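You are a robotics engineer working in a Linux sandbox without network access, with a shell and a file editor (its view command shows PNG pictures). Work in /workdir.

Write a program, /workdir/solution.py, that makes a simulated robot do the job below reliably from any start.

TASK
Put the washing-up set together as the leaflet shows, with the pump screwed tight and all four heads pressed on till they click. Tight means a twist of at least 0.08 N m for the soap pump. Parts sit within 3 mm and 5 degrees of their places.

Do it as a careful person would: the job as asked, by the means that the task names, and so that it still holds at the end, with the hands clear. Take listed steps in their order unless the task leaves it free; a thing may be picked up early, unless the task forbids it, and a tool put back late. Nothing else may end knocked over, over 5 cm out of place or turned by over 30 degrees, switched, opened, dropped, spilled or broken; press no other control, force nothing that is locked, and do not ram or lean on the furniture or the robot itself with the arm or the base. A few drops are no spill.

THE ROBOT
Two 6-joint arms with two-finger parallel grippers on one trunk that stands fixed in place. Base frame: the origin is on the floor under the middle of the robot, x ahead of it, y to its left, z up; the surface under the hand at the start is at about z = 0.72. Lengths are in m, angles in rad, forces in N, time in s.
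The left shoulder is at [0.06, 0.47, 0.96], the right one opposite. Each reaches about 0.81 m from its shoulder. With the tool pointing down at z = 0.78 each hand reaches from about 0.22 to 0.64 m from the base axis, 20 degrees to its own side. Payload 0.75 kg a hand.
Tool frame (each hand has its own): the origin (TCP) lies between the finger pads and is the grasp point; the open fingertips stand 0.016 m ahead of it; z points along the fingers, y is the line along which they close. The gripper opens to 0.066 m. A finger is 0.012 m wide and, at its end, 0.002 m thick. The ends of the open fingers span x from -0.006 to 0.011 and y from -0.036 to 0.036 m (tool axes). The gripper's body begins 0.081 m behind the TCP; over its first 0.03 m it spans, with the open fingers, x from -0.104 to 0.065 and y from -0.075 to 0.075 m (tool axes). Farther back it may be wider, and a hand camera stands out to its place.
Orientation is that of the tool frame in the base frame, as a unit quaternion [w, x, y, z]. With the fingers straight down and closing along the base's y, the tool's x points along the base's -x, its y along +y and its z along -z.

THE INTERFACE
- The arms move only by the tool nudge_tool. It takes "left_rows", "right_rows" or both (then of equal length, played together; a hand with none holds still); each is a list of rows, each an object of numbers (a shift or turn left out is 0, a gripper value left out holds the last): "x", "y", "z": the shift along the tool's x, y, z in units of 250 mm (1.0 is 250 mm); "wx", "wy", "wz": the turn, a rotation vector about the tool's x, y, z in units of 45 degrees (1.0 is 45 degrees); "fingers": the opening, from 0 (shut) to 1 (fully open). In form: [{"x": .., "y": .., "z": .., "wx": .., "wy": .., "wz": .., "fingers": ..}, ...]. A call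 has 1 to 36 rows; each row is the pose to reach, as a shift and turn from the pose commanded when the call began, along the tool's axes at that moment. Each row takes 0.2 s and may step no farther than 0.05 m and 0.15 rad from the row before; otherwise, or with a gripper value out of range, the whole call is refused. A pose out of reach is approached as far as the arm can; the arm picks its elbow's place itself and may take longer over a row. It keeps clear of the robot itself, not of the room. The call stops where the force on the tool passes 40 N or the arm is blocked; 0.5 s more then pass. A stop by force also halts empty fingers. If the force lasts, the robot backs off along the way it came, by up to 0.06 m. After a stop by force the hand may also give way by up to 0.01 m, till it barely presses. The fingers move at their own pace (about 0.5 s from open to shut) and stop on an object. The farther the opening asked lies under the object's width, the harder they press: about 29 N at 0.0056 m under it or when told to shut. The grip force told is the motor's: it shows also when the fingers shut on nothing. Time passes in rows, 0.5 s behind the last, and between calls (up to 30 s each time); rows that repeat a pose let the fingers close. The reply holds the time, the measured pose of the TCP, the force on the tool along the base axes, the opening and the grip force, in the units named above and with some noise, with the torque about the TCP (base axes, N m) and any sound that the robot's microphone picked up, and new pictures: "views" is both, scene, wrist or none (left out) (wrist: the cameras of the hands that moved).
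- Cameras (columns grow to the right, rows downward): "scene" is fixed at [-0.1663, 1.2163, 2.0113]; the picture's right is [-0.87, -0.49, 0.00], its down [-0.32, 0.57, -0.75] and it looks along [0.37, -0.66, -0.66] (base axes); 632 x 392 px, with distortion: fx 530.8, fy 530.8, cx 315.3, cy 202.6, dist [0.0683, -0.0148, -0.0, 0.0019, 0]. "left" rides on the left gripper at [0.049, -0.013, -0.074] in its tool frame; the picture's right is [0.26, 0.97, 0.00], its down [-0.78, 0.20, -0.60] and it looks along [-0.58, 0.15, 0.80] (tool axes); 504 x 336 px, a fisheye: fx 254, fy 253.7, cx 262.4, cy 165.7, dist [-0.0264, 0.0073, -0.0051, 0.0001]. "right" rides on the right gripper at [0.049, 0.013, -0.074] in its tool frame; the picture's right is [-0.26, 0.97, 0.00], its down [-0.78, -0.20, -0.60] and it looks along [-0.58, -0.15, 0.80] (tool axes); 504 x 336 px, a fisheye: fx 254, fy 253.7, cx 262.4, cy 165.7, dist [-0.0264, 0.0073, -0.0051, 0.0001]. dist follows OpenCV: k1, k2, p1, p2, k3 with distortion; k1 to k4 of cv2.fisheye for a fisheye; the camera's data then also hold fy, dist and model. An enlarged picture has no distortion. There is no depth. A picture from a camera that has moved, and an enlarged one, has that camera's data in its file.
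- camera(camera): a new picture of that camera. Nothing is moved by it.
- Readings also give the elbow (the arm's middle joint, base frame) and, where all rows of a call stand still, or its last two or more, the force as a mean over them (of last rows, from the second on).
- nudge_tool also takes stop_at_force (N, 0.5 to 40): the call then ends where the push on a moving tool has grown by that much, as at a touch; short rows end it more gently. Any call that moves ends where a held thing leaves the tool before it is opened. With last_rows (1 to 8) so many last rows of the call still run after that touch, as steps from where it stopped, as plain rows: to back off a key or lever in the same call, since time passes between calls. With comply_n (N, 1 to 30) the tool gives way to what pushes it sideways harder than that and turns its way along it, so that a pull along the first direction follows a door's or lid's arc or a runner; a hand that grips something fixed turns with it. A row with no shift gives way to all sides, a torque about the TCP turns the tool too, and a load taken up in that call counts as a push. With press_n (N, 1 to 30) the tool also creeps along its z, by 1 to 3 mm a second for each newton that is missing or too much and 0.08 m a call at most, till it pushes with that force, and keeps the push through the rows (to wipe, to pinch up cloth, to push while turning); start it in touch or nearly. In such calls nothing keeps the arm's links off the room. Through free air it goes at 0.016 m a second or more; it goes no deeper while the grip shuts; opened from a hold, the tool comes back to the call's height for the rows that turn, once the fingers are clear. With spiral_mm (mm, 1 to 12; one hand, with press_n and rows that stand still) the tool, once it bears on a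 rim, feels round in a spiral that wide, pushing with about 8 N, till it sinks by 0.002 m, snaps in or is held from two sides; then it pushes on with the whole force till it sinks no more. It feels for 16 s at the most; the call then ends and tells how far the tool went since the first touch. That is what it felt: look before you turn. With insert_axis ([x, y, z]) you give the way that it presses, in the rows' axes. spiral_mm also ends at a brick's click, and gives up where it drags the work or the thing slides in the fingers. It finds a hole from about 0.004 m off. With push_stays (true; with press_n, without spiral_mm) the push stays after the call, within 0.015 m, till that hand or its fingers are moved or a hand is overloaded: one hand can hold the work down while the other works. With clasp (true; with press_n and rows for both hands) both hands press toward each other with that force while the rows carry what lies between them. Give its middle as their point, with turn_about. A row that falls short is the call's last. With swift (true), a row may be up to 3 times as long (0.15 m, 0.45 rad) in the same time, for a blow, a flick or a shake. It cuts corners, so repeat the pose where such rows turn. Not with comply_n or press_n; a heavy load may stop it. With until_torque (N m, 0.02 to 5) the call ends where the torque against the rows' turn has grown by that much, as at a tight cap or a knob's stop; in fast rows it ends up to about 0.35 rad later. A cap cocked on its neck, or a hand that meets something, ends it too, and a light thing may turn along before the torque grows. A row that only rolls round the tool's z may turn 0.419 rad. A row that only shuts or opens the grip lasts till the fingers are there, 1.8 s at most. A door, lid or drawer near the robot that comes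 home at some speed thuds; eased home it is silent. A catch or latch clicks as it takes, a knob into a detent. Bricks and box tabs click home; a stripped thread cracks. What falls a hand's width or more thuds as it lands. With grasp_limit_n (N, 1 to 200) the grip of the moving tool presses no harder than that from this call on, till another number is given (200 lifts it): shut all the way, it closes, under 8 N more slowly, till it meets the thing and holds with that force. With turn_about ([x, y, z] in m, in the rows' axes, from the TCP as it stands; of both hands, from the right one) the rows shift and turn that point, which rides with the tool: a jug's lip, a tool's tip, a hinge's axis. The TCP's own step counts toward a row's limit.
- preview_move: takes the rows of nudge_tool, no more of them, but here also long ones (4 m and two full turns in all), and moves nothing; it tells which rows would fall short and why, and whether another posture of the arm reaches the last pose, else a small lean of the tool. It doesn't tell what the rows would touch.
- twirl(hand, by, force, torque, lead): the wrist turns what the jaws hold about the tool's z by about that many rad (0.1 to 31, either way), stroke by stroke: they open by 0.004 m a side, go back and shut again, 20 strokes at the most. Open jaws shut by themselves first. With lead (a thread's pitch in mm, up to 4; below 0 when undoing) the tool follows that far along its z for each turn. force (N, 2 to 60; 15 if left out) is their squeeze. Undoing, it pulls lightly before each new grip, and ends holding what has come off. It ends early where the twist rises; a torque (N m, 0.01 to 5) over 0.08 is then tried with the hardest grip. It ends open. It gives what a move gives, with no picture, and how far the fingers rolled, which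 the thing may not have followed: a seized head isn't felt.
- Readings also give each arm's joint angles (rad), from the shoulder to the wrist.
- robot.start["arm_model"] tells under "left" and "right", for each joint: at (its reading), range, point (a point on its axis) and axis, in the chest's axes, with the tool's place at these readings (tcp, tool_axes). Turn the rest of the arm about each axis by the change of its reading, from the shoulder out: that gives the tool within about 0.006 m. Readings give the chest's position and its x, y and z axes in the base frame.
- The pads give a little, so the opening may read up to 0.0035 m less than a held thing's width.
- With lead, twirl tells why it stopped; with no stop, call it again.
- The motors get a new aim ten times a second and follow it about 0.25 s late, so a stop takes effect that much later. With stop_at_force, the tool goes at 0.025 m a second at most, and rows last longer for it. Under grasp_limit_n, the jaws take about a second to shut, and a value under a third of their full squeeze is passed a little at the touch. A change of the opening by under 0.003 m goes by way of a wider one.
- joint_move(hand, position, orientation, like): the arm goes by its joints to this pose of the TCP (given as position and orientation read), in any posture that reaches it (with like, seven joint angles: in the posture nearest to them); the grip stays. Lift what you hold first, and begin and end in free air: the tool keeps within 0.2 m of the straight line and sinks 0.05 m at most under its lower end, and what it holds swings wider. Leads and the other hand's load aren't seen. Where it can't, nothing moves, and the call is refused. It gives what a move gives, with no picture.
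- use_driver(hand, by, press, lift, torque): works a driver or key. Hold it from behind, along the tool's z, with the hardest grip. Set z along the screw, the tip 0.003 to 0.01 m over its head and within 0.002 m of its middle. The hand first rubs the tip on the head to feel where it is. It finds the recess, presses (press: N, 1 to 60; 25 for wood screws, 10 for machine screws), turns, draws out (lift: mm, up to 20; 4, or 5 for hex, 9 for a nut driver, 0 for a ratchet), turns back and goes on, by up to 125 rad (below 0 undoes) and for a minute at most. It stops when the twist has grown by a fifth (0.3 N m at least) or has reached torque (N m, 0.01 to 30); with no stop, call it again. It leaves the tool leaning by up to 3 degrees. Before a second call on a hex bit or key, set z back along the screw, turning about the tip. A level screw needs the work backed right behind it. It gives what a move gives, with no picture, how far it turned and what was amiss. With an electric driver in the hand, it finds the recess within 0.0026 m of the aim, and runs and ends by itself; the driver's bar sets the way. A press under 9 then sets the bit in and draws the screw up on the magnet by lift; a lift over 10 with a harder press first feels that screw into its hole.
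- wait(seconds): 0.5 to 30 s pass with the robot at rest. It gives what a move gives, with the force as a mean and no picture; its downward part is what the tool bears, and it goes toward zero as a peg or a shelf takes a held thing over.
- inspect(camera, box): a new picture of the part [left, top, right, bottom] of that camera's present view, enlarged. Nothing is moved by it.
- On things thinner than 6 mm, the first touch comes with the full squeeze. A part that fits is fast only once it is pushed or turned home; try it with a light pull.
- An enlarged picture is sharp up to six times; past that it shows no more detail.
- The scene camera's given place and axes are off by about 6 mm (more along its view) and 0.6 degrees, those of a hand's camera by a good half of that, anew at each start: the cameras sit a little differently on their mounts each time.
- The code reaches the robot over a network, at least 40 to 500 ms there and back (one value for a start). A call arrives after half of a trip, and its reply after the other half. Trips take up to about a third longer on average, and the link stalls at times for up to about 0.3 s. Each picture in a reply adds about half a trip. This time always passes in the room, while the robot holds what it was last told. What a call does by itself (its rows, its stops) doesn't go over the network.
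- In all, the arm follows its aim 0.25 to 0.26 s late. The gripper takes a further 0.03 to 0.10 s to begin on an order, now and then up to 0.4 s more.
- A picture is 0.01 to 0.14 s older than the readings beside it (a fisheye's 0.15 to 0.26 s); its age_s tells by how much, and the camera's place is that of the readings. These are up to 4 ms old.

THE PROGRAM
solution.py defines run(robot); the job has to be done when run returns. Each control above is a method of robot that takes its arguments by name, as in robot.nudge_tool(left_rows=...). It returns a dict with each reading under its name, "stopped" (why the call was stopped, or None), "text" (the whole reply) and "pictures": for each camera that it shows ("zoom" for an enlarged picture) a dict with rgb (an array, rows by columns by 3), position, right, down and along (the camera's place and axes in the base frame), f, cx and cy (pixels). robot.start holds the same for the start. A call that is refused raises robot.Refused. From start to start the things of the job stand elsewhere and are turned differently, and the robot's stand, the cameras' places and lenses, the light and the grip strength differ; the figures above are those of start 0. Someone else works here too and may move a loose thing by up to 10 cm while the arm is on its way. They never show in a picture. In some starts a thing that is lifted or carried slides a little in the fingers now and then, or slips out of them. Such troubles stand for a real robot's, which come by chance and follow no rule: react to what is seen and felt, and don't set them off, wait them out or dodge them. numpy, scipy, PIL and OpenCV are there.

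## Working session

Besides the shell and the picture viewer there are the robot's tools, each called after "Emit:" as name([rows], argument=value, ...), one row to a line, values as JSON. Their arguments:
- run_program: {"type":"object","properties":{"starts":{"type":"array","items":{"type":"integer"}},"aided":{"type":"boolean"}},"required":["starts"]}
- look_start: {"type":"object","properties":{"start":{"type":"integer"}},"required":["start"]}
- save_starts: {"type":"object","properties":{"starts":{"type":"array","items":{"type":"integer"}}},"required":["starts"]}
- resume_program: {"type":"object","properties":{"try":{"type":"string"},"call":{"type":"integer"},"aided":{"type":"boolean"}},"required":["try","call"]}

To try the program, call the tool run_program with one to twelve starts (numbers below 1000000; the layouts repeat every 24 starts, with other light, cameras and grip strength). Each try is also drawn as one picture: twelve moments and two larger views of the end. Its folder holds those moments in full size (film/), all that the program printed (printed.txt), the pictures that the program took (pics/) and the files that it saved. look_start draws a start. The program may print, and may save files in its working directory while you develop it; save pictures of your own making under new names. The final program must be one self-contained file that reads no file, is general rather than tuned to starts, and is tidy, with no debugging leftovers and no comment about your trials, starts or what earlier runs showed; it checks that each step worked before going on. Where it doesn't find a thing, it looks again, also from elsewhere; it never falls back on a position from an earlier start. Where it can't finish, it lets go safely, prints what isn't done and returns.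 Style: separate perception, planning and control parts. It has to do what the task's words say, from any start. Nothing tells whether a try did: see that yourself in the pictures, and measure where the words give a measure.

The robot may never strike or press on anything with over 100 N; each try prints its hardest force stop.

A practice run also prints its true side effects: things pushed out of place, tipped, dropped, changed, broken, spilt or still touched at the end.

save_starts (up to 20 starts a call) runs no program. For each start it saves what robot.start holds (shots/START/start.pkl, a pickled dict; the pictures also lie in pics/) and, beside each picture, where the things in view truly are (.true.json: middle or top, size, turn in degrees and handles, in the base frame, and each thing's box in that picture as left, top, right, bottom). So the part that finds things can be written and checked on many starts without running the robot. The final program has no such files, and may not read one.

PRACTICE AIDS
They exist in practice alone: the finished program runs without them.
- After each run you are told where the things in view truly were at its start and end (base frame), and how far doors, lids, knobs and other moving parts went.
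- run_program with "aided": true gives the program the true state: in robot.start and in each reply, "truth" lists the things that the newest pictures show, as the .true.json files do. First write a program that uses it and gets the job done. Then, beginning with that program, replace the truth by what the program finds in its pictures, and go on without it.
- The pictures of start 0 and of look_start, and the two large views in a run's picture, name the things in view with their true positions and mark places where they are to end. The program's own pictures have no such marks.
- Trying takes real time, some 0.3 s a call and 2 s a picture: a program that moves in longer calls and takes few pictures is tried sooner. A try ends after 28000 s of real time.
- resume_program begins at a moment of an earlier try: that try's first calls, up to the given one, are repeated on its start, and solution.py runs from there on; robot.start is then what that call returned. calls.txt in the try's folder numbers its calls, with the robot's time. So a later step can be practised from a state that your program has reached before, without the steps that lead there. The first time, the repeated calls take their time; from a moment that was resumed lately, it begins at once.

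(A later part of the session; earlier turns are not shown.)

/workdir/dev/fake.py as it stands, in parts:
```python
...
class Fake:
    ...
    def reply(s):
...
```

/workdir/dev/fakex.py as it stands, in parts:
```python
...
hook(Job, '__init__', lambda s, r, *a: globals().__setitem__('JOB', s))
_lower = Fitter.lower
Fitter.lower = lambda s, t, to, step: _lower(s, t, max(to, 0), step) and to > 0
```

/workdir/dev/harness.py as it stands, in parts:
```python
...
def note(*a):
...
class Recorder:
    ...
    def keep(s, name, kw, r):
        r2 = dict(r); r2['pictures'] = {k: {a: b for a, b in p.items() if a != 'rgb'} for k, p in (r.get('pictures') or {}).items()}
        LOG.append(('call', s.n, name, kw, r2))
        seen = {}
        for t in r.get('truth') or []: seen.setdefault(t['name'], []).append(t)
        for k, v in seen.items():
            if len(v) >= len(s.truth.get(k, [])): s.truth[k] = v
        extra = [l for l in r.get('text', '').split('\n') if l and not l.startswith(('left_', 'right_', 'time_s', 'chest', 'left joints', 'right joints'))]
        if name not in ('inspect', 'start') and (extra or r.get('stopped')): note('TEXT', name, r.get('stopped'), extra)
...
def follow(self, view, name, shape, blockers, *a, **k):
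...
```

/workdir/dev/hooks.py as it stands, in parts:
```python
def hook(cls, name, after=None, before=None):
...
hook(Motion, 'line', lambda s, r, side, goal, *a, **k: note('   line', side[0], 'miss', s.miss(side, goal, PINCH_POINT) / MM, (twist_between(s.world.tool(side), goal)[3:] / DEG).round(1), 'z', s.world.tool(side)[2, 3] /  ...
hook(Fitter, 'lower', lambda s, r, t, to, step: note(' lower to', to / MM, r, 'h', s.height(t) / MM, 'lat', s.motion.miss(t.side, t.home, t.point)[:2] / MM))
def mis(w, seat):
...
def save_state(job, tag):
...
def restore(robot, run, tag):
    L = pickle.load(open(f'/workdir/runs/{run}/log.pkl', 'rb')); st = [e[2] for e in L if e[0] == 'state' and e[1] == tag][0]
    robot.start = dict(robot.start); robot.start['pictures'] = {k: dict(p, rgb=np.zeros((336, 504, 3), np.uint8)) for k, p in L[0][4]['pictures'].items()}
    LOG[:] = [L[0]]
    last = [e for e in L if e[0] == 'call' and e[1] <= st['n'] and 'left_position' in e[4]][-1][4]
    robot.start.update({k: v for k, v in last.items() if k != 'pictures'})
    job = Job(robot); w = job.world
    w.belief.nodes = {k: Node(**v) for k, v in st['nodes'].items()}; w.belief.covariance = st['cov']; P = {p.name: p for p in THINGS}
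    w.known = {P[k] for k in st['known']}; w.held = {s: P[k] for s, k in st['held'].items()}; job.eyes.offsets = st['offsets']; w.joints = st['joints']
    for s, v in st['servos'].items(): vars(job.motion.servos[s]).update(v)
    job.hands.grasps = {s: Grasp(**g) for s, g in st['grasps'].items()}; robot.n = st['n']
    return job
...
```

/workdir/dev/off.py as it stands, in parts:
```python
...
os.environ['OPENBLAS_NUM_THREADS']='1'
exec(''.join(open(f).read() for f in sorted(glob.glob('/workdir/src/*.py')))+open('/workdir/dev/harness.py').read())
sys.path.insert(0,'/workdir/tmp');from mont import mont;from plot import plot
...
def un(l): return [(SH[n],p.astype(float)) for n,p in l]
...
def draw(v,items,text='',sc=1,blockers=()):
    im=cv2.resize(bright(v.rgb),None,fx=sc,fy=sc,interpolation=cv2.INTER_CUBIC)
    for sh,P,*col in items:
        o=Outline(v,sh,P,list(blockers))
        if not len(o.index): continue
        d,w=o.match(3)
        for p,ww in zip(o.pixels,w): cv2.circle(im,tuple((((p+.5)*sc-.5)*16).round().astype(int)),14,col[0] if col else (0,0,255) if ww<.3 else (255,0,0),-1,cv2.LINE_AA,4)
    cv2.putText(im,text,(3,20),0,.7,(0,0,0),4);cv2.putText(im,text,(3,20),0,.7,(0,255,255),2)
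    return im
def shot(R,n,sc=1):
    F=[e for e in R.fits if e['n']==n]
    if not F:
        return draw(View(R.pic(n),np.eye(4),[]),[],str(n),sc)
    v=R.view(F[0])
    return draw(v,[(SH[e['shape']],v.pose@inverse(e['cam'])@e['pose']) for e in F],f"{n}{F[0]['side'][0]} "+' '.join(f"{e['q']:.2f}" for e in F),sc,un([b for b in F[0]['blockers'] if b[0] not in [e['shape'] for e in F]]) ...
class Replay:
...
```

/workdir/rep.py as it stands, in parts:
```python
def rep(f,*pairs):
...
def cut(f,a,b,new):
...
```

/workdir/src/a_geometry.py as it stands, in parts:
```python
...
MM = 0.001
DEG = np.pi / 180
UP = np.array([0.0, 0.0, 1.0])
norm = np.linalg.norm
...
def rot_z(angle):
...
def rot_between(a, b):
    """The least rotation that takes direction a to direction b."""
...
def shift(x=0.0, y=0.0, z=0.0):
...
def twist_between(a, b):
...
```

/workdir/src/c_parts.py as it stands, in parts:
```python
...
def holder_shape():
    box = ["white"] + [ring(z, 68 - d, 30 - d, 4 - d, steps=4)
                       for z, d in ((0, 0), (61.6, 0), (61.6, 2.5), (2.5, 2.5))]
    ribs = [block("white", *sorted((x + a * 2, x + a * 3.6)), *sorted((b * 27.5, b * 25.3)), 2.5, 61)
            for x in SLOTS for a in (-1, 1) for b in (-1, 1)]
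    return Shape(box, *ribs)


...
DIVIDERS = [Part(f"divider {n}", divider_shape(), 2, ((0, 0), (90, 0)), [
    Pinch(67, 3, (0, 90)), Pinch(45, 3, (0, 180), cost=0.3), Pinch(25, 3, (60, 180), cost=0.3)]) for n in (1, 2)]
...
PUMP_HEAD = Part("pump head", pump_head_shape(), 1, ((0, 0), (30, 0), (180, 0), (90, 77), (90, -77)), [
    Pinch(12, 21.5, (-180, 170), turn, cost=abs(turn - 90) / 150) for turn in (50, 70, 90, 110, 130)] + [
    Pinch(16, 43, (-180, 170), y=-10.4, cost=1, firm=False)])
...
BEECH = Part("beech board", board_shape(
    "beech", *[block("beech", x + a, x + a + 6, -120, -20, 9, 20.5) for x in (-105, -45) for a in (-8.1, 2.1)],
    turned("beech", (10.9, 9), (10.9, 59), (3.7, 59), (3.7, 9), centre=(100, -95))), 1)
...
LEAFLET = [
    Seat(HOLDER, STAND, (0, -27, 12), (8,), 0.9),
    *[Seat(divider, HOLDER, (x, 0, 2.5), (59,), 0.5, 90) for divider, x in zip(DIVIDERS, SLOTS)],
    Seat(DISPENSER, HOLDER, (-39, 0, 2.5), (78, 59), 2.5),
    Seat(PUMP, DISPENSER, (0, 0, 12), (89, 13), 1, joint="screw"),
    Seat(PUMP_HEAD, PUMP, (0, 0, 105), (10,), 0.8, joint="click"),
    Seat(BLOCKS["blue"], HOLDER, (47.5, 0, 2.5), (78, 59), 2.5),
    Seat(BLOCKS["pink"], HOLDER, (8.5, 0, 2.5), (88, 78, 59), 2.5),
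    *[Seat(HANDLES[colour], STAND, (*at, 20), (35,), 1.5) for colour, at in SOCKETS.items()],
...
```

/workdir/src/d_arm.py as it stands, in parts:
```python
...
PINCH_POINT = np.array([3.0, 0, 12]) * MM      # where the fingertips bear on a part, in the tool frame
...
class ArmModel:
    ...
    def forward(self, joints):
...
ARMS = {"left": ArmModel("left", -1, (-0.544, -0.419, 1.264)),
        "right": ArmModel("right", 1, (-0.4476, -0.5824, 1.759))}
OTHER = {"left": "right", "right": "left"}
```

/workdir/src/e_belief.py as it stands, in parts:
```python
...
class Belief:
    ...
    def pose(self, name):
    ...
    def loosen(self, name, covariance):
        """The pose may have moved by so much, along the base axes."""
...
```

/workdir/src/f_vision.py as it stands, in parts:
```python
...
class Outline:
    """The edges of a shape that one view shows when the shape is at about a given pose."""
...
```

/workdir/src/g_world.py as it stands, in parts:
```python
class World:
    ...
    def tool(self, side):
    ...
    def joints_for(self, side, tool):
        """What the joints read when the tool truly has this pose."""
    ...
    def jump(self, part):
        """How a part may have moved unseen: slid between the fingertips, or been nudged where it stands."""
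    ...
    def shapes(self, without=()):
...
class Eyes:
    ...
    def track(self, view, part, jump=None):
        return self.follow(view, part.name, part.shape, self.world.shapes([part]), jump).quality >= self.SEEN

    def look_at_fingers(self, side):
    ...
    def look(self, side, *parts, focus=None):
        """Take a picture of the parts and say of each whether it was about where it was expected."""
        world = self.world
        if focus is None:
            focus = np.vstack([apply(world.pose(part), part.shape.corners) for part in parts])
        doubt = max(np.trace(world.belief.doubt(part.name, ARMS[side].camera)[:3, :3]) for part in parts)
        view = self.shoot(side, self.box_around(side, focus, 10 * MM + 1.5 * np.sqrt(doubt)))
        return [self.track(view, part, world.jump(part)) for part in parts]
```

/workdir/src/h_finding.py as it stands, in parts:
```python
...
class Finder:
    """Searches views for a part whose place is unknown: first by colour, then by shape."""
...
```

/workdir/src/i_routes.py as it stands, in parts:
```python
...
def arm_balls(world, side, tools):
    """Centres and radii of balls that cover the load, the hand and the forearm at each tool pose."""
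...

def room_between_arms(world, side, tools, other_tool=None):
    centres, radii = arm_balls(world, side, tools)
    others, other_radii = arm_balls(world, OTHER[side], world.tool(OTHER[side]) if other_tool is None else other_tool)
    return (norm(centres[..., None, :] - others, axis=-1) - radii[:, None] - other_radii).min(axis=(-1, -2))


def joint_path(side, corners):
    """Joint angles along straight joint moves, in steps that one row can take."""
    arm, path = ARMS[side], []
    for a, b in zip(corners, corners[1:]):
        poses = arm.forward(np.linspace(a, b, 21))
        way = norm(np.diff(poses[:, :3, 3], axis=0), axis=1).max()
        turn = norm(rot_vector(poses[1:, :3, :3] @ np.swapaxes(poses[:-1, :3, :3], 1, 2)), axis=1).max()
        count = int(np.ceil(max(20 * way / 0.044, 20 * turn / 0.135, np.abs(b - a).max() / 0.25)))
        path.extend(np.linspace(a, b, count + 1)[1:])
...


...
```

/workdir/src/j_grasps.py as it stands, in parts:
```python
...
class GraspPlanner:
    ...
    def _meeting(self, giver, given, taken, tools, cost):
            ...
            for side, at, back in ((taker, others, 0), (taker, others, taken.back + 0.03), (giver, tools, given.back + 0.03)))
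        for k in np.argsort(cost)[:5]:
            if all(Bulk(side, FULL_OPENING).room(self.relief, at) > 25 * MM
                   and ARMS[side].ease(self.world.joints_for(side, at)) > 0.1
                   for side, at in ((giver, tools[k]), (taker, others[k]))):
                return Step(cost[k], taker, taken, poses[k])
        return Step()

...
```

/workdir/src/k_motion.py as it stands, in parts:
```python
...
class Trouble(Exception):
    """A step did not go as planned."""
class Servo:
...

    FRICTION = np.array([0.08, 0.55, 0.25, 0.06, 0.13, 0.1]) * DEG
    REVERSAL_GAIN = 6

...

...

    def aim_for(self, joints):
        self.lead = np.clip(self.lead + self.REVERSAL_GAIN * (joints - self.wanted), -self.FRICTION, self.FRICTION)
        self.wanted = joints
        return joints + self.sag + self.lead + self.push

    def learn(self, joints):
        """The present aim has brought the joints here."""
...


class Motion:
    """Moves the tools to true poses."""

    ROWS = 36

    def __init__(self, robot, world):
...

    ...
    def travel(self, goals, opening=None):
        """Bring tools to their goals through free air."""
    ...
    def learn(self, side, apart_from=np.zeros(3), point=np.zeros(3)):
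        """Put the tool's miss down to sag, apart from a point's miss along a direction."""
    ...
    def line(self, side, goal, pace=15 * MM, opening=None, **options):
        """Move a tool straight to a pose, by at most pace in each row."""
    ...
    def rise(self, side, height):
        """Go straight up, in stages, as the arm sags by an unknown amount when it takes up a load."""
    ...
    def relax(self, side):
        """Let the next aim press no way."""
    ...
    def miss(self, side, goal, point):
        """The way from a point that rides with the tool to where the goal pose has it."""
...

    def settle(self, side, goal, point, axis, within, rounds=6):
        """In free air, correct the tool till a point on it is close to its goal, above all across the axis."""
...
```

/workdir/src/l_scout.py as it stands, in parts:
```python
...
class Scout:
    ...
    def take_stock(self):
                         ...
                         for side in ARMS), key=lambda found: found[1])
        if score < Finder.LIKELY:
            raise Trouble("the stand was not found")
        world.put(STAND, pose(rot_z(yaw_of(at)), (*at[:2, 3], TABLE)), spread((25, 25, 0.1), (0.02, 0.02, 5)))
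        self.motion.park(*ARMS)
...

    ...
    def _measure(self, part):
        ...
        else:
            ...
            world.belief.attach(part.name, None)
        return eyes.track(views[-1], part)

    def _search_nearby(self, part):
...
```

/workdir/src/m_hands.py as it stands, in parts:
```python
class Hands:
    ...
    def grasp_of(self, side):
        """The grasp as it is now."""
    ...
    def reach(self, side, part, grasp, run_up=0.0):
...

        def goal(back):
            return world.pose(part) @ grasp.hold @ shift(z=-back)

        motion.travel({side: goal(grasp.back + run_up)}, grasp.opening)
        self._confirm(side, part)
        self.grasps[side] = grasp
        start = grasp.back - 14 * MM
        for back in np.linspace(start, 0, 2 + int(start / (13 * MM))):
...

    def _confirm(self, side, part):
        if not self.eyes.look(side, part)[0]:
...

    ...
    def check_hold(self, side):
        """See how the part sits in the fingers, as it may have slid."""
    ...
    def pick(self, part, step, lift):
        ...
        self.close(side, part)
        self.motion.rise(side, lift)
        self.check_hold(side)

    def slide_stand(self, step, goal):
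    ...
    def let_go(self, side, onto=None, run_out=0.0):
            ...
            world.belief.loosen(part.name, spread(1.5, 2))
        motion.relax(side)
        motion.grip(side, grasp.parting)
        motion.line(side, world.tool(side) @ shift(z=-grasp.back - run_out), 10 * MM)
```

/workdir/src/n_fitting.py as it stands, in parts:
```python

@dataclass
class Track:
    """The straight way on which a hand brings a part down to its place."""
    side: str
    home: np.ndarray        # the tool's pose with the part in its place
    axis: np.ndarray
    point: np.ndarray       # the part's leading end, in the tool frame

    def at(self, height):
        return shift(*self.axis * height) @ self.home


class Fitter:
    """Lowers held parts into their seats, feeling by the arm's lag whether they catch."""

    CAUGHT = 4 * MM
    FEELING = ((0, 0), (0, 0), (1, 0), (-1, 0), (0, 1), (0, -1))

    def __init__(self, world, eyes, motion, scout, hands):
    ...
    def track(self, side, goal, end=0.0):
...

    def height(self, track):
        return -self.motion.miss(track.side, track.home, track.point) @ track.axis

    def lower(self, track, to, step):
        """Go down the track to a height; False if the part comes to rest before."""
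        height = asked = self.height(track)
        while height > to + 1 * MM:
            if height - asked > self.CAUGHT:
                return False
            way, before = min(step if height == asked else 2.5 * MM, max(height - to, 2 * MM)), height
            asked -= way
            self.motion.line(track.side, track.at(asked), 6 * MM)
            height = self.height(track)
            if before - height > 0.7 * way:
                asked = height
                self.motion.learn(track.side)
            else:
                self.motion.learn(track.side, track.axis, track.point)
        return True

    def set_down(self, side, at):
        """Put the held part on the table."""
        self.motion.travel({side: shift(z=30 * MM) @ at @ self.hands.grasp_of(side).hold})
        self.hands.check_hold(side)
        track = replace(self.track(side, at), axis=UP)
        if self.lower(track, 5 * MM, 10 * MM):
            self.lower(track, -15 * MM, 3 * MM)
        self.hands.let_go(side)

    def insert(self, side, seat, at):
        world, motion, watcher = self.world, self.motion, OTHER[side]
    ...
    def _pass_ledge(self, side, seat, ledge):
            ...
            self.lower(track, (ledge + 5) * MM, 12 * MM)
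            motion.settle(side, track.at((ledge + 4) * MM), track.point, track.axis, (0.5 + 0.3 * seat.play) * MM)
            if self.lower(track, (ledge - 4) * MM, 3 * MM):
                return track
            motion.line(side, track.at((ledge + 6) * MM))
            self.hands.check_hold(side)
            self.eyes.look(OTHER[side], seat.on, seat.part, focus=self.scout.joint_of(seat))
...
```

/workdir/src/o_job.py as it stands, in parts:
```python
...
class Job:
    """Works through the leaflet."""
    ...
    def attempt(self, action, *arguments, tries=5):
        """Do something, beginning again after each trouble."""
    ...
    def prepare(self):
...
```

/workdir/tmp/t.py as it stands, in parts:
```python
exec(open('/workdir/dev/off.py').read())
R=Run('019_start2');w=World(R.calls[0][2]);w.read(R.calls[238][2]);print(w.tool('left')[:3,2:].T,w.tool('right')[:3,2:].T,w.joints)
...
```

```bash
cd /workdir && cat > tmp/ed.py <<'EOF'
import sys;sys.path.insert(0,'/workdir')
from rep import *
rep('c','(61.6, 2.5), (2.5, 2.5))]','(61.6, 2.5), (3.8, 2.5))]','b * 25.3)), 2.5, 61)','b * 25.3)), 3.8, 61)',
'(x, 0, 2.5), (59,)','(x, 0, 3.8), (58,)','(-39, 0, 2.5), (78, 59)','(-39, 0, 3.8), (78, 58)','(47.5, 0, 2.5), (78, 59)','(47.5, 0, 3.8), (78, 58)','(8.5, 0, 2.5), (88, 78, 59)','(8.5, 0, 3.8), (88, 78, 58)')
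cut('i','def room_between_arms','def joint_path','''def room_between_arms(world, side, tools, other_tool=None, first_ball=0):
    """The room that there truly is, or that the robot believes there is if that is much less."""
    other = OTHER[side]
    true = tools, world.tool(other) if other_tool is None else other_tool
    read = [ARMS[s].forward(world.joints_for(s, at)) for s, at in zip((side, other), true)]
    rooms = []
    for mine, theirs in (true, read):
        (centres, radii), (others, other_radii) = arm_balls(world, side, mine), arm_balls(world, other, theirs)
        room = norm(centres[..., None, :] - others, axis=-1) - radii[:, None] - other_radii
        rooms.append(room[..., first_ball:, first_ball:].min(axis=(-1, -2)))
    return np.minimum(rooms[0], rooms[1] + 10 * MM)


''')
rep('j','''for side, at in ((giver, tools[k]), (taker, others[k]))):
''','''for side, at in ((giver, tools[k]), (taker, others[k]))) \\
                    and room_between_arms(self.world, giver, tools[k], others[k], -11) > 0:
''','for k in np.argsort(cost)[:5]:','for k in np.argsort(cost)[:8]:')
rep('l','''        if score < Finder.LIKELY:
            return False
''','''        if score < Finder.POSSIBLE:
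            return False
''','''        return eyes.track(views[-1], part)
''','''        return eyes.track(views[-1], part) + score > 0.85
''')
rep('g','''        return self.follow(view, part.name, part.shape, self.world.shapes([part]), jump).quality >= self.SEEN
''','''        return self.follow(view, part.name, part.shape, self.world.shapes([part]), jump).quality
''','[self.track(view, part, world.jump(part)) for','[self.track(view, part, world.jump(part)) >= self.SEEN for')
rep('k','''    FRICTION = np.array([0.08, 0.55, 0.25, 0.06, 0.13, 0.1]) * DEG
''','''    FRICTION = np.array([0.06, 0.55, 0.3, 0.06, 0.13, 0.1]) * DEG
    LEANING_FRICTION = np.array([0, 0.33, 0, 0, 0, 0]) * DEG       # more, as the upper arm leans out
''','''        self.lead = np.clip(self.lead + self.REVERSAL_GAIN * (joints - self.wanted), -self.FRICTION, self.FRICTION)
''','''        friction = self.FRICTION + self.LEANING_FRICTION * np.sin(joints[1])
        self.lead = np.clip(self.lead + self.REVERSAL_GAIN * (joints - self.wanted), -friction, friction)
''','''class Motion:
    """Moves the tools to true poses."""

    ROWS = 36
''','''@dataclass
class Track:
    """A straight way on which a tool comes in to a pose."""
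    side: str
    home: np.ndarray
    axis: np.ndarray        # points back along the way
    point: np.ndarray       # what has to keep to the way, in the tool frame

    def at(self, height):
        return shift(*self.axis * height) @ self.home


class Motion:
    """Moves the tools to true poses."""

    ROWS = 36
    CAUGHT = 4.5 * MM       # a tool that lags this much has met something
''')
cut('k','    def settle',None,'''    def height(self, track):
        return -self.miss(track.side, track.home, track.point) @ track.axis

    def centre(self, track, lowest, within, rounds=6):
        """In free air, correct the tool till it is close to the track."""
        for _ in range(rounds):
            height = self.height(track)
            if norm(self.miss(track.side, track.at(height), track.point)) < within and \\
                    norm(twist_between(self.world.tool(track.side), track.home)[3:]) < within / 0.06:
                return
            self.line(track.side, track.at(max(height - 0.3 * MM, lowest)))
            self.learn(track.side)

    def advance(self, track, to, step):
        """Go along the track to a height; False if the tool comes to rest on something before."""
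        height = asked = self.height(track)
        while height > to + 1 * MM:
            way, before = min(step if height == asked else 2.5 * MM, max(height - to, 2 * MM)), height
            stalled, asked = height > asked, asked - way
            self.line(track.side, track.at(asked), 6 * MM)
            height = self.height(track)
            if before - height > 0.7 * way:
                asked = height
                self.learn(track.side)
            else:
                self.learn(track.side, track.axis, track.point)
            if stalled and height - asked > self.CAUGHT or self.reply[f"{track.side}_wrist_force"][2] > 15:
                return False
        return True
''')
cut('m','        start = grasp.back','    def _confirm','''        if not (motion.advance(track(), grasp.back - 14 * MM, 30 * MM) and self._enter(track(), grasp.back - 16 * MM)):
            raise Trouble(f"the fingers met something on their way to the {part.name}")
        world.belief.loosen(part.name, 0.1 * world.jump(part))
        self._confirm(side, part)
        motion.centre(track(), 0, 2.2 * MM, 3)

    def _enter(self, track, start):
        self.motion.centre(track, start, 2 * MM)
        return self.motion.advance(track, 0, 13 * MM) or self.motion.height(track) < 3 * MM

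''')
rep('m','''        def goal(back):
            return world.pose(part) @ grasp.hold @ shift(z=-back)

        motion.travel({side: goal(grasp.back + run_up)}, grasp.opening)
''','''        def track():
            home = world.pose(part) @ grasp.hold
            return Track(side, home, -home[:3, 2], PINCH_POINT)

        motion.travel({side: track().at(grasp.back + run_up)}, grasp.opening)
''','''        self.motion.rise(side, lift)
        self.check_hold(side)
''','''        if part in DIVIDERS and world.pose(part)[2, 2] > 0.9:
            self._unrack(side, part)
        self.motion.rise(side, lift)
        self.check_hold(side)

    def _unrack(self, side, part):
        """A divider that leans in its rails jams there and would take the board along: straighten it first."""
        world, motion = self.world, self.motion
        at, hold, board = world.pose(part), self.grasp_of(side).hold, world.pose(BEECH)
        for lean in (1.5, 0, 3):
            upright = pose(rot_between(at[:3, 2], UP + lean * DEG * board[:3, 0]) @ at[:3, :3], at[:3, 3])
            for height in (1, 6, 13, 22):
                motion.line(side, shift(z=height * MM) @ upright @ hold, 3 * MM)
                motion.learn(side)
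            if self.eyes.look(side, BEECH, focus=at[:3, 3] + 0.07 * rot_z(np.arange(4) * np.pi / 2)[:, 0])[0]:
                return
''')
cut('n','@dataclass','class Fitter','')
cut('n','    def height','    def set_down','')
import re
s=open('/workdir/src/n_fitting.py').read().replace('self.lower(','self.motion.advance(').replace('    CAUGHT = 4 * MM\n','');open('/workdir/src/n_fitting.py','w').write(s)
rep('n','motion.settle(side, track.at((ledge + 4) * MM), track.point, track.axis, (0.5 + 0.3 * seat.play) * MM)','motion.centre(track, (ledge + 3) * MM, (0.6 + 0.3 * seat.play) * MM)',
'''            motion.line(side, track.at((ledge + 6) * MM))
''','''            motion.relax(side)
            motion.rise(side, 10 * MM)
''')
rep('dev/hooks.py',"hook(Fitter, 'lower', lambda s, r, t, to, step: note(' lower to', to / MM, r, 'h', s.height(t) / MM, 'lat', s.motion.miss(t.side, t.home, t.point)[:2] / MM))",
"hook(Motion, 'advance', lambda s, r, t, to, step: note(' lower to' if r else ' CAUGHT to', to / MM, 'h', s.height(t) / MM, 'lat', s.miss(t.side, t.at(s.height(t)), t.point) / MM))")
rep('dev/fakex.py','_lower = Fitter.lower\nFitter.lower','_lower = Motion.advance\nMotion.advance')
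rep('dev/harness.py',"('left_', 'right_', 'time_s'","('stops so', 'left_', 'right_', 'time_s'")
rep('dev/off.py',"un([b for b in F[0]['blockers'] if b[0] not in [e['shape'] for e in F]])","un(F[-1]['blockers'])")
rep('dev/off.py',"o=Outline(v,sh,P,list(blockers))","o=Outline(v,sh,P,[b for b in blockers if b[0] is not sh])")
EOF
python tmp/ed.py; cat > dev/x6.py <<'EOF'
def main(robot):
    job = Job(robot); job.prepare(); job.attempt(job.bring_stand_near, tries=3)
    for seat in LEAFLET:
        if seat.part is not PUMP_HEAD: job.attempt(job.fit, seat, tries=2)
    save_state(job, 'end')
EOF
export LAY=4; ./build.sh dev/hooks.py dev/fakex.py dev/x6.py && python dev/fake.py $LAY;  ./build.sh dev/hooks.py dev/x6.py
```

```text
2484 solution.py
calls 838 real 36 in calls 0 cpu 58
2474 solution.py
```

Emit:
run_program(starts=[0,2,3,4], aided=true)

```text
start 0: the program ran to its end; ended at 1397 s after 739 calls; force stops 0; side effects: none; picture: runs/020_start0/film.png
truly, at the start (base frame, m): stone sink stand middle [0.373, 0.003, 0.748], turned 129.0 degrees; white sponge holder middle [0.66, 0.41, 0.76], turned 174.0 degrees; green divider middle [0.493, 0.225, 0.768], turned -90.0 degrees; green divider middle [0.552, 0.225, 0.768], turned -90.0 degrees; green soap dispenser middle [0.376, 0.419, 0.744], turned 6.0 degrees; pink sponge block middle [0.37, 0.311, 0.762], turned 104.0 degrees; blue scouring block middle [0.621, 0.326, 0.771], turned 25.0 degrees; teal tipped brush handle middle [0.695, -0.385, 0.784], turned -90.0 degrees; orange tipped brush handle middle [0.695, -0.225, 0.784], turned -90.0 degrees; purple tipped brush handle middle [0.695, -0.305, 0.784], turned -90.0 degrees; soap pump middle [0.562, 0.457, 0.736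], turned 17.0 degrees; pump head middle [0.595, 0.152, 0.73], turned -121.0 degrees; teal bottle brush head middle [0.538, -0.256, 0.764], turned 35.0 degrees; orange pot brush head middle [0.556, -0.471, 0.745], turned 179.0 degrees; purple sponge head middle [0.395, -0.287, 0.739], turned 77.0 degrees; beech drying board middle [0.6, 0.295, 0.749], turned -90.0 degrees
truly, at the end (base frame, m): stone sink stand middle [0.345, 0.028, 0.748], turned 117.0 degrees; white sponge holder middle [0.37, 0.04, 0.763], turned 118.0 degrees; green divider middle [0.375, 0.03, 0.775], turned 28.0 degrees; green divider middle [0.357, 0.064, 0.775], turned -152.0 degrees; green soap dispenser middle [0.388, 0.007, 0.786], turned -63.0 degrees; pink sponge block middle [0.366, 0.047, 0.778], turned 118.0 degrees; blue scouring block middle [0.349, 0.081, 0.778], turned -63.0 degrees; teal tipped brush handle middle [0.335, -0.05, 0.795], turned -43.0 degrees; orange tipped brush handle middle [0.304, 0.007, 0.795], turned -76.0 degrees; purple tipped brush handle middle [0.275, 0.065, 0.795], turned -63.0 degrees; soap pump middle [0.388, 0.007, 0.816], turned 88.0 degrees; pump head middle [0.595, 0.152, 0.73], turned -121.0 degrees; teal bottle brush head middle [0.335, -0.05, 0.875], turned 63.0 degrees; orange pot brush head middle [0.304, 0.007, 0.865], turned -92.0 degrees; purple sponge head middle [0.275, 0.065, 0.873], turned 149.0 degrees; beech drying board middle [0.601, 0.294, 0.749], turned -90.0 degrees
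calls 739 real 1274 in calls 1157 cpu 104

start 2: the program ran to its end; ended at 908 s after 599 calls; force stops 2, the hardest at 40 N; side effects: st head0 is still touched; picture: runs/020_start2/film.png
truly, at the start (base frame, m): stone sink stand middle [0.539, -0.121, 0.748], turned 70.0 degrees; white sponge holder middle [0.565, 0.104, 0.76], turned 102.0 degrees; green divider middle [0.443, 0.125, 0.768], turned -90.0 degrees; green divider middle [0.502, 0.125, 0.768], turned -90.0 degrees; green soap dispenser middle [0.377, 0.22, 0.775], turned -141.0 degrees; pink sponge block middle [0.481, 0.25, 0.771], turned -147.0 degrees; blue scouring block middle [0.386, 0.357, 0.762], turned 125.0 degrees; teal tipped brush handle middle [0.645, -0.485, 0.784], turned -90.0 degrees; orange tipped brush handle middle [0.645, -0.325, 0.784], turned -90.0 degrees; purple tipped brush handle middle [0.645, -0.405, 0.784], turned -90.0 degrees; soap pump middle [0.701, 0.306, 0.735], turned 162.0 degrees; pump head middle [0.549, 0.346, 0.729], turned -162.0 degrees; teal bottle brush head middle [0.451, -0.326, 0.764], turned -17.0 degrees; orange pot brush head middle [0.639, -0.635, 0.745], turned -109.0 degrees; purple sponge head middle [0.421, -0.438, 0.762], turned -180.0 degrees; walnut drying board middle [0.55, -0.405, 0.737], turned -90.0 degrees
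truly, at the end (base frame, m): stone sink stand middle [0.32, -0.026, 0.748], turned 75.0 degrees; white sponge holder middle [0.347, -0.034, 0.763], turned 75.0 degrees; green divider middle [0.344, -0.045, 0.775], turned -15.0 degrees; green divider middle [0.355, -0.007, 0.775], turned -15.0 degrees; green soap dispenser middle [0.337, -0.071, 0.786], turned -15.0 degrees; pink sponge block middle [0.349, -0.029, 0.778], turned 74.0 degrees; blue scouring block middle [0.36, 0.011, 0.778], turned 75.0 degrees; teal tipped brush handle middle [0.261, -0.077, 0.796], turned -36.0 degrees; orange tipped brush handle middle [0.276, -0.014, 0.796], turned -39.0 degrees; purple tipped brush handle middle [0.293, 0.048, 0.796], turned -21.0 degrees; soap pump middle [0.337, -0.071, 0.816], turned 121.0 degrees; pump head middle [0.549, 0.347, 0.729], turned -161.0 degrees; teal bottle brush head middle [0.261, -0.071, 0.917], turned 27.0 degrees; orange pot brush head middle [0.639, -0.635, 0.745], turned -109.0 degrees; purple sponge head middle [0.421, -0.438, 0.762], turned -180.0 degrees; beech drying board middle [0.544, 0.194, 0.749], turned -91.0 degrees
Trouble: a move ended early: stopped in row 6 (left hand): the force on the tool passed its limit at 40 N (the readings are from after the stop) (hand on the other arm); the commanded pose is now the measured one.
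Trouble: a move ended early: stopped in row 7 (left hand): the force on the tool passed its limit at 40 N (the readings are from after the stop); the commanded pose is now the measured one.
<run_path>.Trouble: a move ended early: stopped in row 7 (left hand): the force on the tool passed its limit at 40 N (the readings are from after the stop); the commanded pose is now the measured one

calls 599 real 916 in calls 803 cpu 99

start 3: the program ran to its end; ended at 728 s after 387 calls; force stops 0; side effects: st pump is still touched; picture: runs/020_start3/film.png
truly, at the start (base frame, m): stone sink stand middle [0.547, -0.008, 0.748], turned -54.0 degrees; white sponge holder middle [0.714, 0.305, 0.758], turned -45.0 degrees; green divider middle [0.443, 0.225, 0.768], turned -90.0 degrees; green divider middle [0.502, 0.225, 0.768], turned -90.0 degrees; green soap dispenser middle [0.293, 0.174, 0.77], turned -110.0 degrees; pink sponge block middle [0.326, 0.266, 0.743], turned 84.0 degrees; blue scouring block middle [0.343, 0.419, 0.734], turned 15.0 degrees; teal tipped brush handle middle [0.645, -0.385, 0.784], turned -90.0 degrees; orange tipped brush handle middle [0.645, -0.225, 0.784], turned -90.0 degrees; purple tipped brush handle middle [0.645, -0.305, 0.784], turned -90.0 degrees; soap pump middle [0.414, 0.333, 0.743], turned 120.0 degrees; pump head middle [0.548, 0.462, 0.73], turned 70.0 degrees; teal bottle brush head middle [0.381, -0.135, 0.755], turned 5.0 degrees; orange pot brush head middle [0.466, -0.299, 0.754], turned 111.0 degrees; purple sponge head middle [0.395, -0.249, 0.753], turned 129.0 degrees; beech drying board middle [0.55, 0.295, 0.749], turned -90.0 degrees
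truly, at the end (base frame, m): stone sink stand middle [0.341, -0.005, 0.748], turned -43.0 degrees; white sponge holder middle [0.322, -0.025, 0.763], turned -43.0 degrees; green divider middle [0.342, -0.044, 0.775], turned 47.0 degrees; green divider middle [0.314, -0.018, 0.775], turned -133.0 degrees; green soap dispenser middle [0.294, 0.001, 0.786], turned -133.0 degrees; pink sponge block middle [0.326, 0.266, 0.743], turned 84.0 degrees; blue scouring block middle [0.343, 0.419, 0.734], turned 15.0 degrees; teal tipped brush handle middle [0.645, -0.385, 0.784], turned -90.0 degrees; orange tipped brush handle middle [0.645, -0.225, 0.784], turned -90.0 degrees; purple tipped brush handle middle [0.645, -0.305, 0.784], turned -90.0 degrees; soap pump middle [0.295, -0.001, 0.913], turned 159.0 degrees; pump head middle [0.548, 0.462, 0.73], turned 70.0 degrees; teal bottle brush head middle [0.526, -0.474, 0.755], turned -45.0 degrees; orange pot brush head middle [0.466, -0.299, 0.754], turned 111.0 degrees; purple sponge head middle [0.395, -0.249, 0.753], turned 129.0 degrees; beech drying board middle [0.547, 0.293, 0.749], turned -90.0 degrees
Trouble: the holder is not where it was.
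Trouble: a move ended early: out of reach.
Trouble: a move ended early: out of reach.
^^^^^^^^^^^^^^^^^^^^^^^^^^^^^^^^^^^^^^^^^^^^^^^^^^^
  File "solution.py", line 1820, in play
    raise Trouble(f"a move ended early: {cut_short}")
<run_path>.Trouble: a move ended early: out of reach

calls 387 real 695 in calls 604 cpu 78

start 4: the program ran to its end; ended at 1135 s after 708 calls; force stops 2, the hardest at 40 N; side effects: st head1 is still touched; picture: runs/020_start4/film.png
truly, at the start (base frame, m): stone sink stand middle [0.548, -0.111, 0.748], turned 90.0 degrees; white sponge holder middle [0.684, 0.244, 0.76], turned -113.0 degrees; green divider middle [0.442, 0.125, 0.768], turned -90.0 degrees; green divider middle [0.502, 0.125, 0.768], turned -90.0 degrees; green soap dispenser middle [0.585, 0.085, 0.779], turned 68.0 degrees; pink sponge block middle [0.426, -0.067, 0.762], turned 79.0 degrees; blue scouring block middle [0.312, 0.294, 0.762], turned -41.0 degrees; teal tipped brush handle middle [0.645, -0.485, 0.784], turned -90.0 degrees; orange tipped brush handle middle [0.645, -0.325, 0.784], turned -90.0 degrees; purple tipped brush handle middle [0.645, -0.405, 0.784], turned -90.0 degrees; soap pump middle [0.482, 0.209, 0.744], turned -57.0 degrees; pump head middle [0.653, -0.095, 0.73], turned -168.0 degrees; teal bottle brush head middle [0.772, -0.344, 0.738], turned 102.0 degrees; orange pot brush head middle [0.497, -0.344, 0.754], turned 139.0 degrees; purple sponge head middle [0.347, -0.056, 0.753], turned -20.0 degrees; walnut drying board middle [0.55, -0.405, 0.737], turned -90.0 degrees
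truly, at the end (base frame, m): stone sink stand middle [0.298, -0.029, 0.748], turned 81.0 degrees; white sponge holder middle [0.325, -0.034, 0.763], turned 81.0 degrees; green divider middle [0.323, -0.046, 0.775], turned -9.0 degrees; green divider middle [0.33, -0.007, 0.775], turned -10.0 degrees; green soap dispenser middle [0.318, -0.074, 0.786], turned -10.0 degrees; pink sponge block middle [0.328, -0.026, 0.778], turned 80.0 degrees; blue scouring block middle [0.333, 0.011, 0.778], turned -100.0 degrees; teal tipped brush handle middle [0.243, -0.085, 0.795], turned -25.0 degrees; orange tipped brush handle middle [0.253, -0.021, 0.796], turned -40.0 degrees; purple tipped brush handle middle [0.265, 0.043, 0.796], turned -30.0 degrees; soap pump middle [0.318, -0.074, 0.816], turned 30.0 degrees; pump head middle [0.653, -0.095, 0.73], turned -168.0 degrees; teal bottle brush head middle [0.243, -0.085, 0.875], turned 173.0 degrees; orange pot brush head middle [0.251, -0.015, 0.913], turned -162.0 degrees; purple sponge head middle [0.368, -0.249, 0.753], turned -37.0 degrees; beech drying board middle [0.547, 0.194, 0.749], turned -90.0 degrees
Trouble: a move ended early: out of reach.
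Trouble: a move ended early: stopped in row 6 (left hand): the force on the tool passed its limit at 40 N (the readings are from after the stop) (hand on the other arm); the commanded pose is now the measured one.
Trouble: a move ended early: stopped in row 7 (left hand): the force on the tool passed its limit at 40 N (the readings are from after the stop) (hand on the other arm); the commanded pose is now the measured one.
ve ended early: stopped in row 7 (left hand): the force on the tool passed its limit at 40 N (the readings are from after the stop) (hand on the other arm); the commanded pose is now the measured one

calls 708 real 1110 in calls 986 cpu 111
```

```bash
cd /workdir; ls; wc -l src/*.py; ls dev; cat build.sh n.sh; ls runs 2>/dev/null | tail -20
```

```text
build.sh
dev
n.sh
pics
rep.py
runs
shots
show.py
solution.py
src
start0
tmp
   122 src/a_geometry.py
   126 src/b_shape.py
   214 src/c_parts.py
    83 src/d_arm.py
    96 src/e_belief.py
   260 src/f_vision.py
   203 src/g_world.py
   170 src/h_finding.py
   213 src/i_routes.py
   233 src/j_grasps.py
   178 src/k_motion.py
   148 src/l_scout.py
   128 src/m_hands.py
    65 src/n_fitting.py
   122 src/o_job.py
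  2361 total
c1.py
c2.py
c3.py
d0.py
d1.py
d2.py
d3.py
d4.py
d5.py
d6.py
d7.py
e1.py
e2.py
e3.py
e4.py
e5.py
e6.py
fake.py
fakex.py
fitdim.py
harness.py
hooks.py
k1.py
lib0.py
m1.py
m2.py
m3.py
m4.py
m5.py
m6.py
m7.py
m8.py
m9.py
n1.py
n2.py
off.py
p1.py
p2.py
x0.py
x1.py
x2.py
x3.py
x4.py
x5.py
x6.py
#!/bin/bash
# build.sh [experiment file]: with an argument, a logged development build
cd /workdir
if [ -z "$1" ]; then cat src/*.py > solution.py; else cat src/*.py | sed 's/^def run(robot)/def main(robot)/' | cat - dev/harness.py "$@" > solution.py; fi
python -c "import solution" && wc -l solution.py
#!/bin/bash
# n.sh RUN lo hi [grep -v pattern]
awk -v lo=$2 -v hi=$3 '{n=substr($1,2)+0; if ($1 ~ /^\[/ && n>=lo && n<=hi) print}' /workdir/runs/$1/notes.txt | grep -v "${4:-^$}" | sed 's/ sd \[.*//; s/  */ /g; s/\[ /[/g; s/ \]/]/g' | cut -c1-${5:-170}
013_start7
013_start8
013_start9
014_start0
015_start1
016_start1
017_start1
017_start3
018_start0
018_start2
018_start3
018_start4
019_start0
019_start2
019_start3
019_start4
020_start0
020_start2
020_start3
020_start4
```

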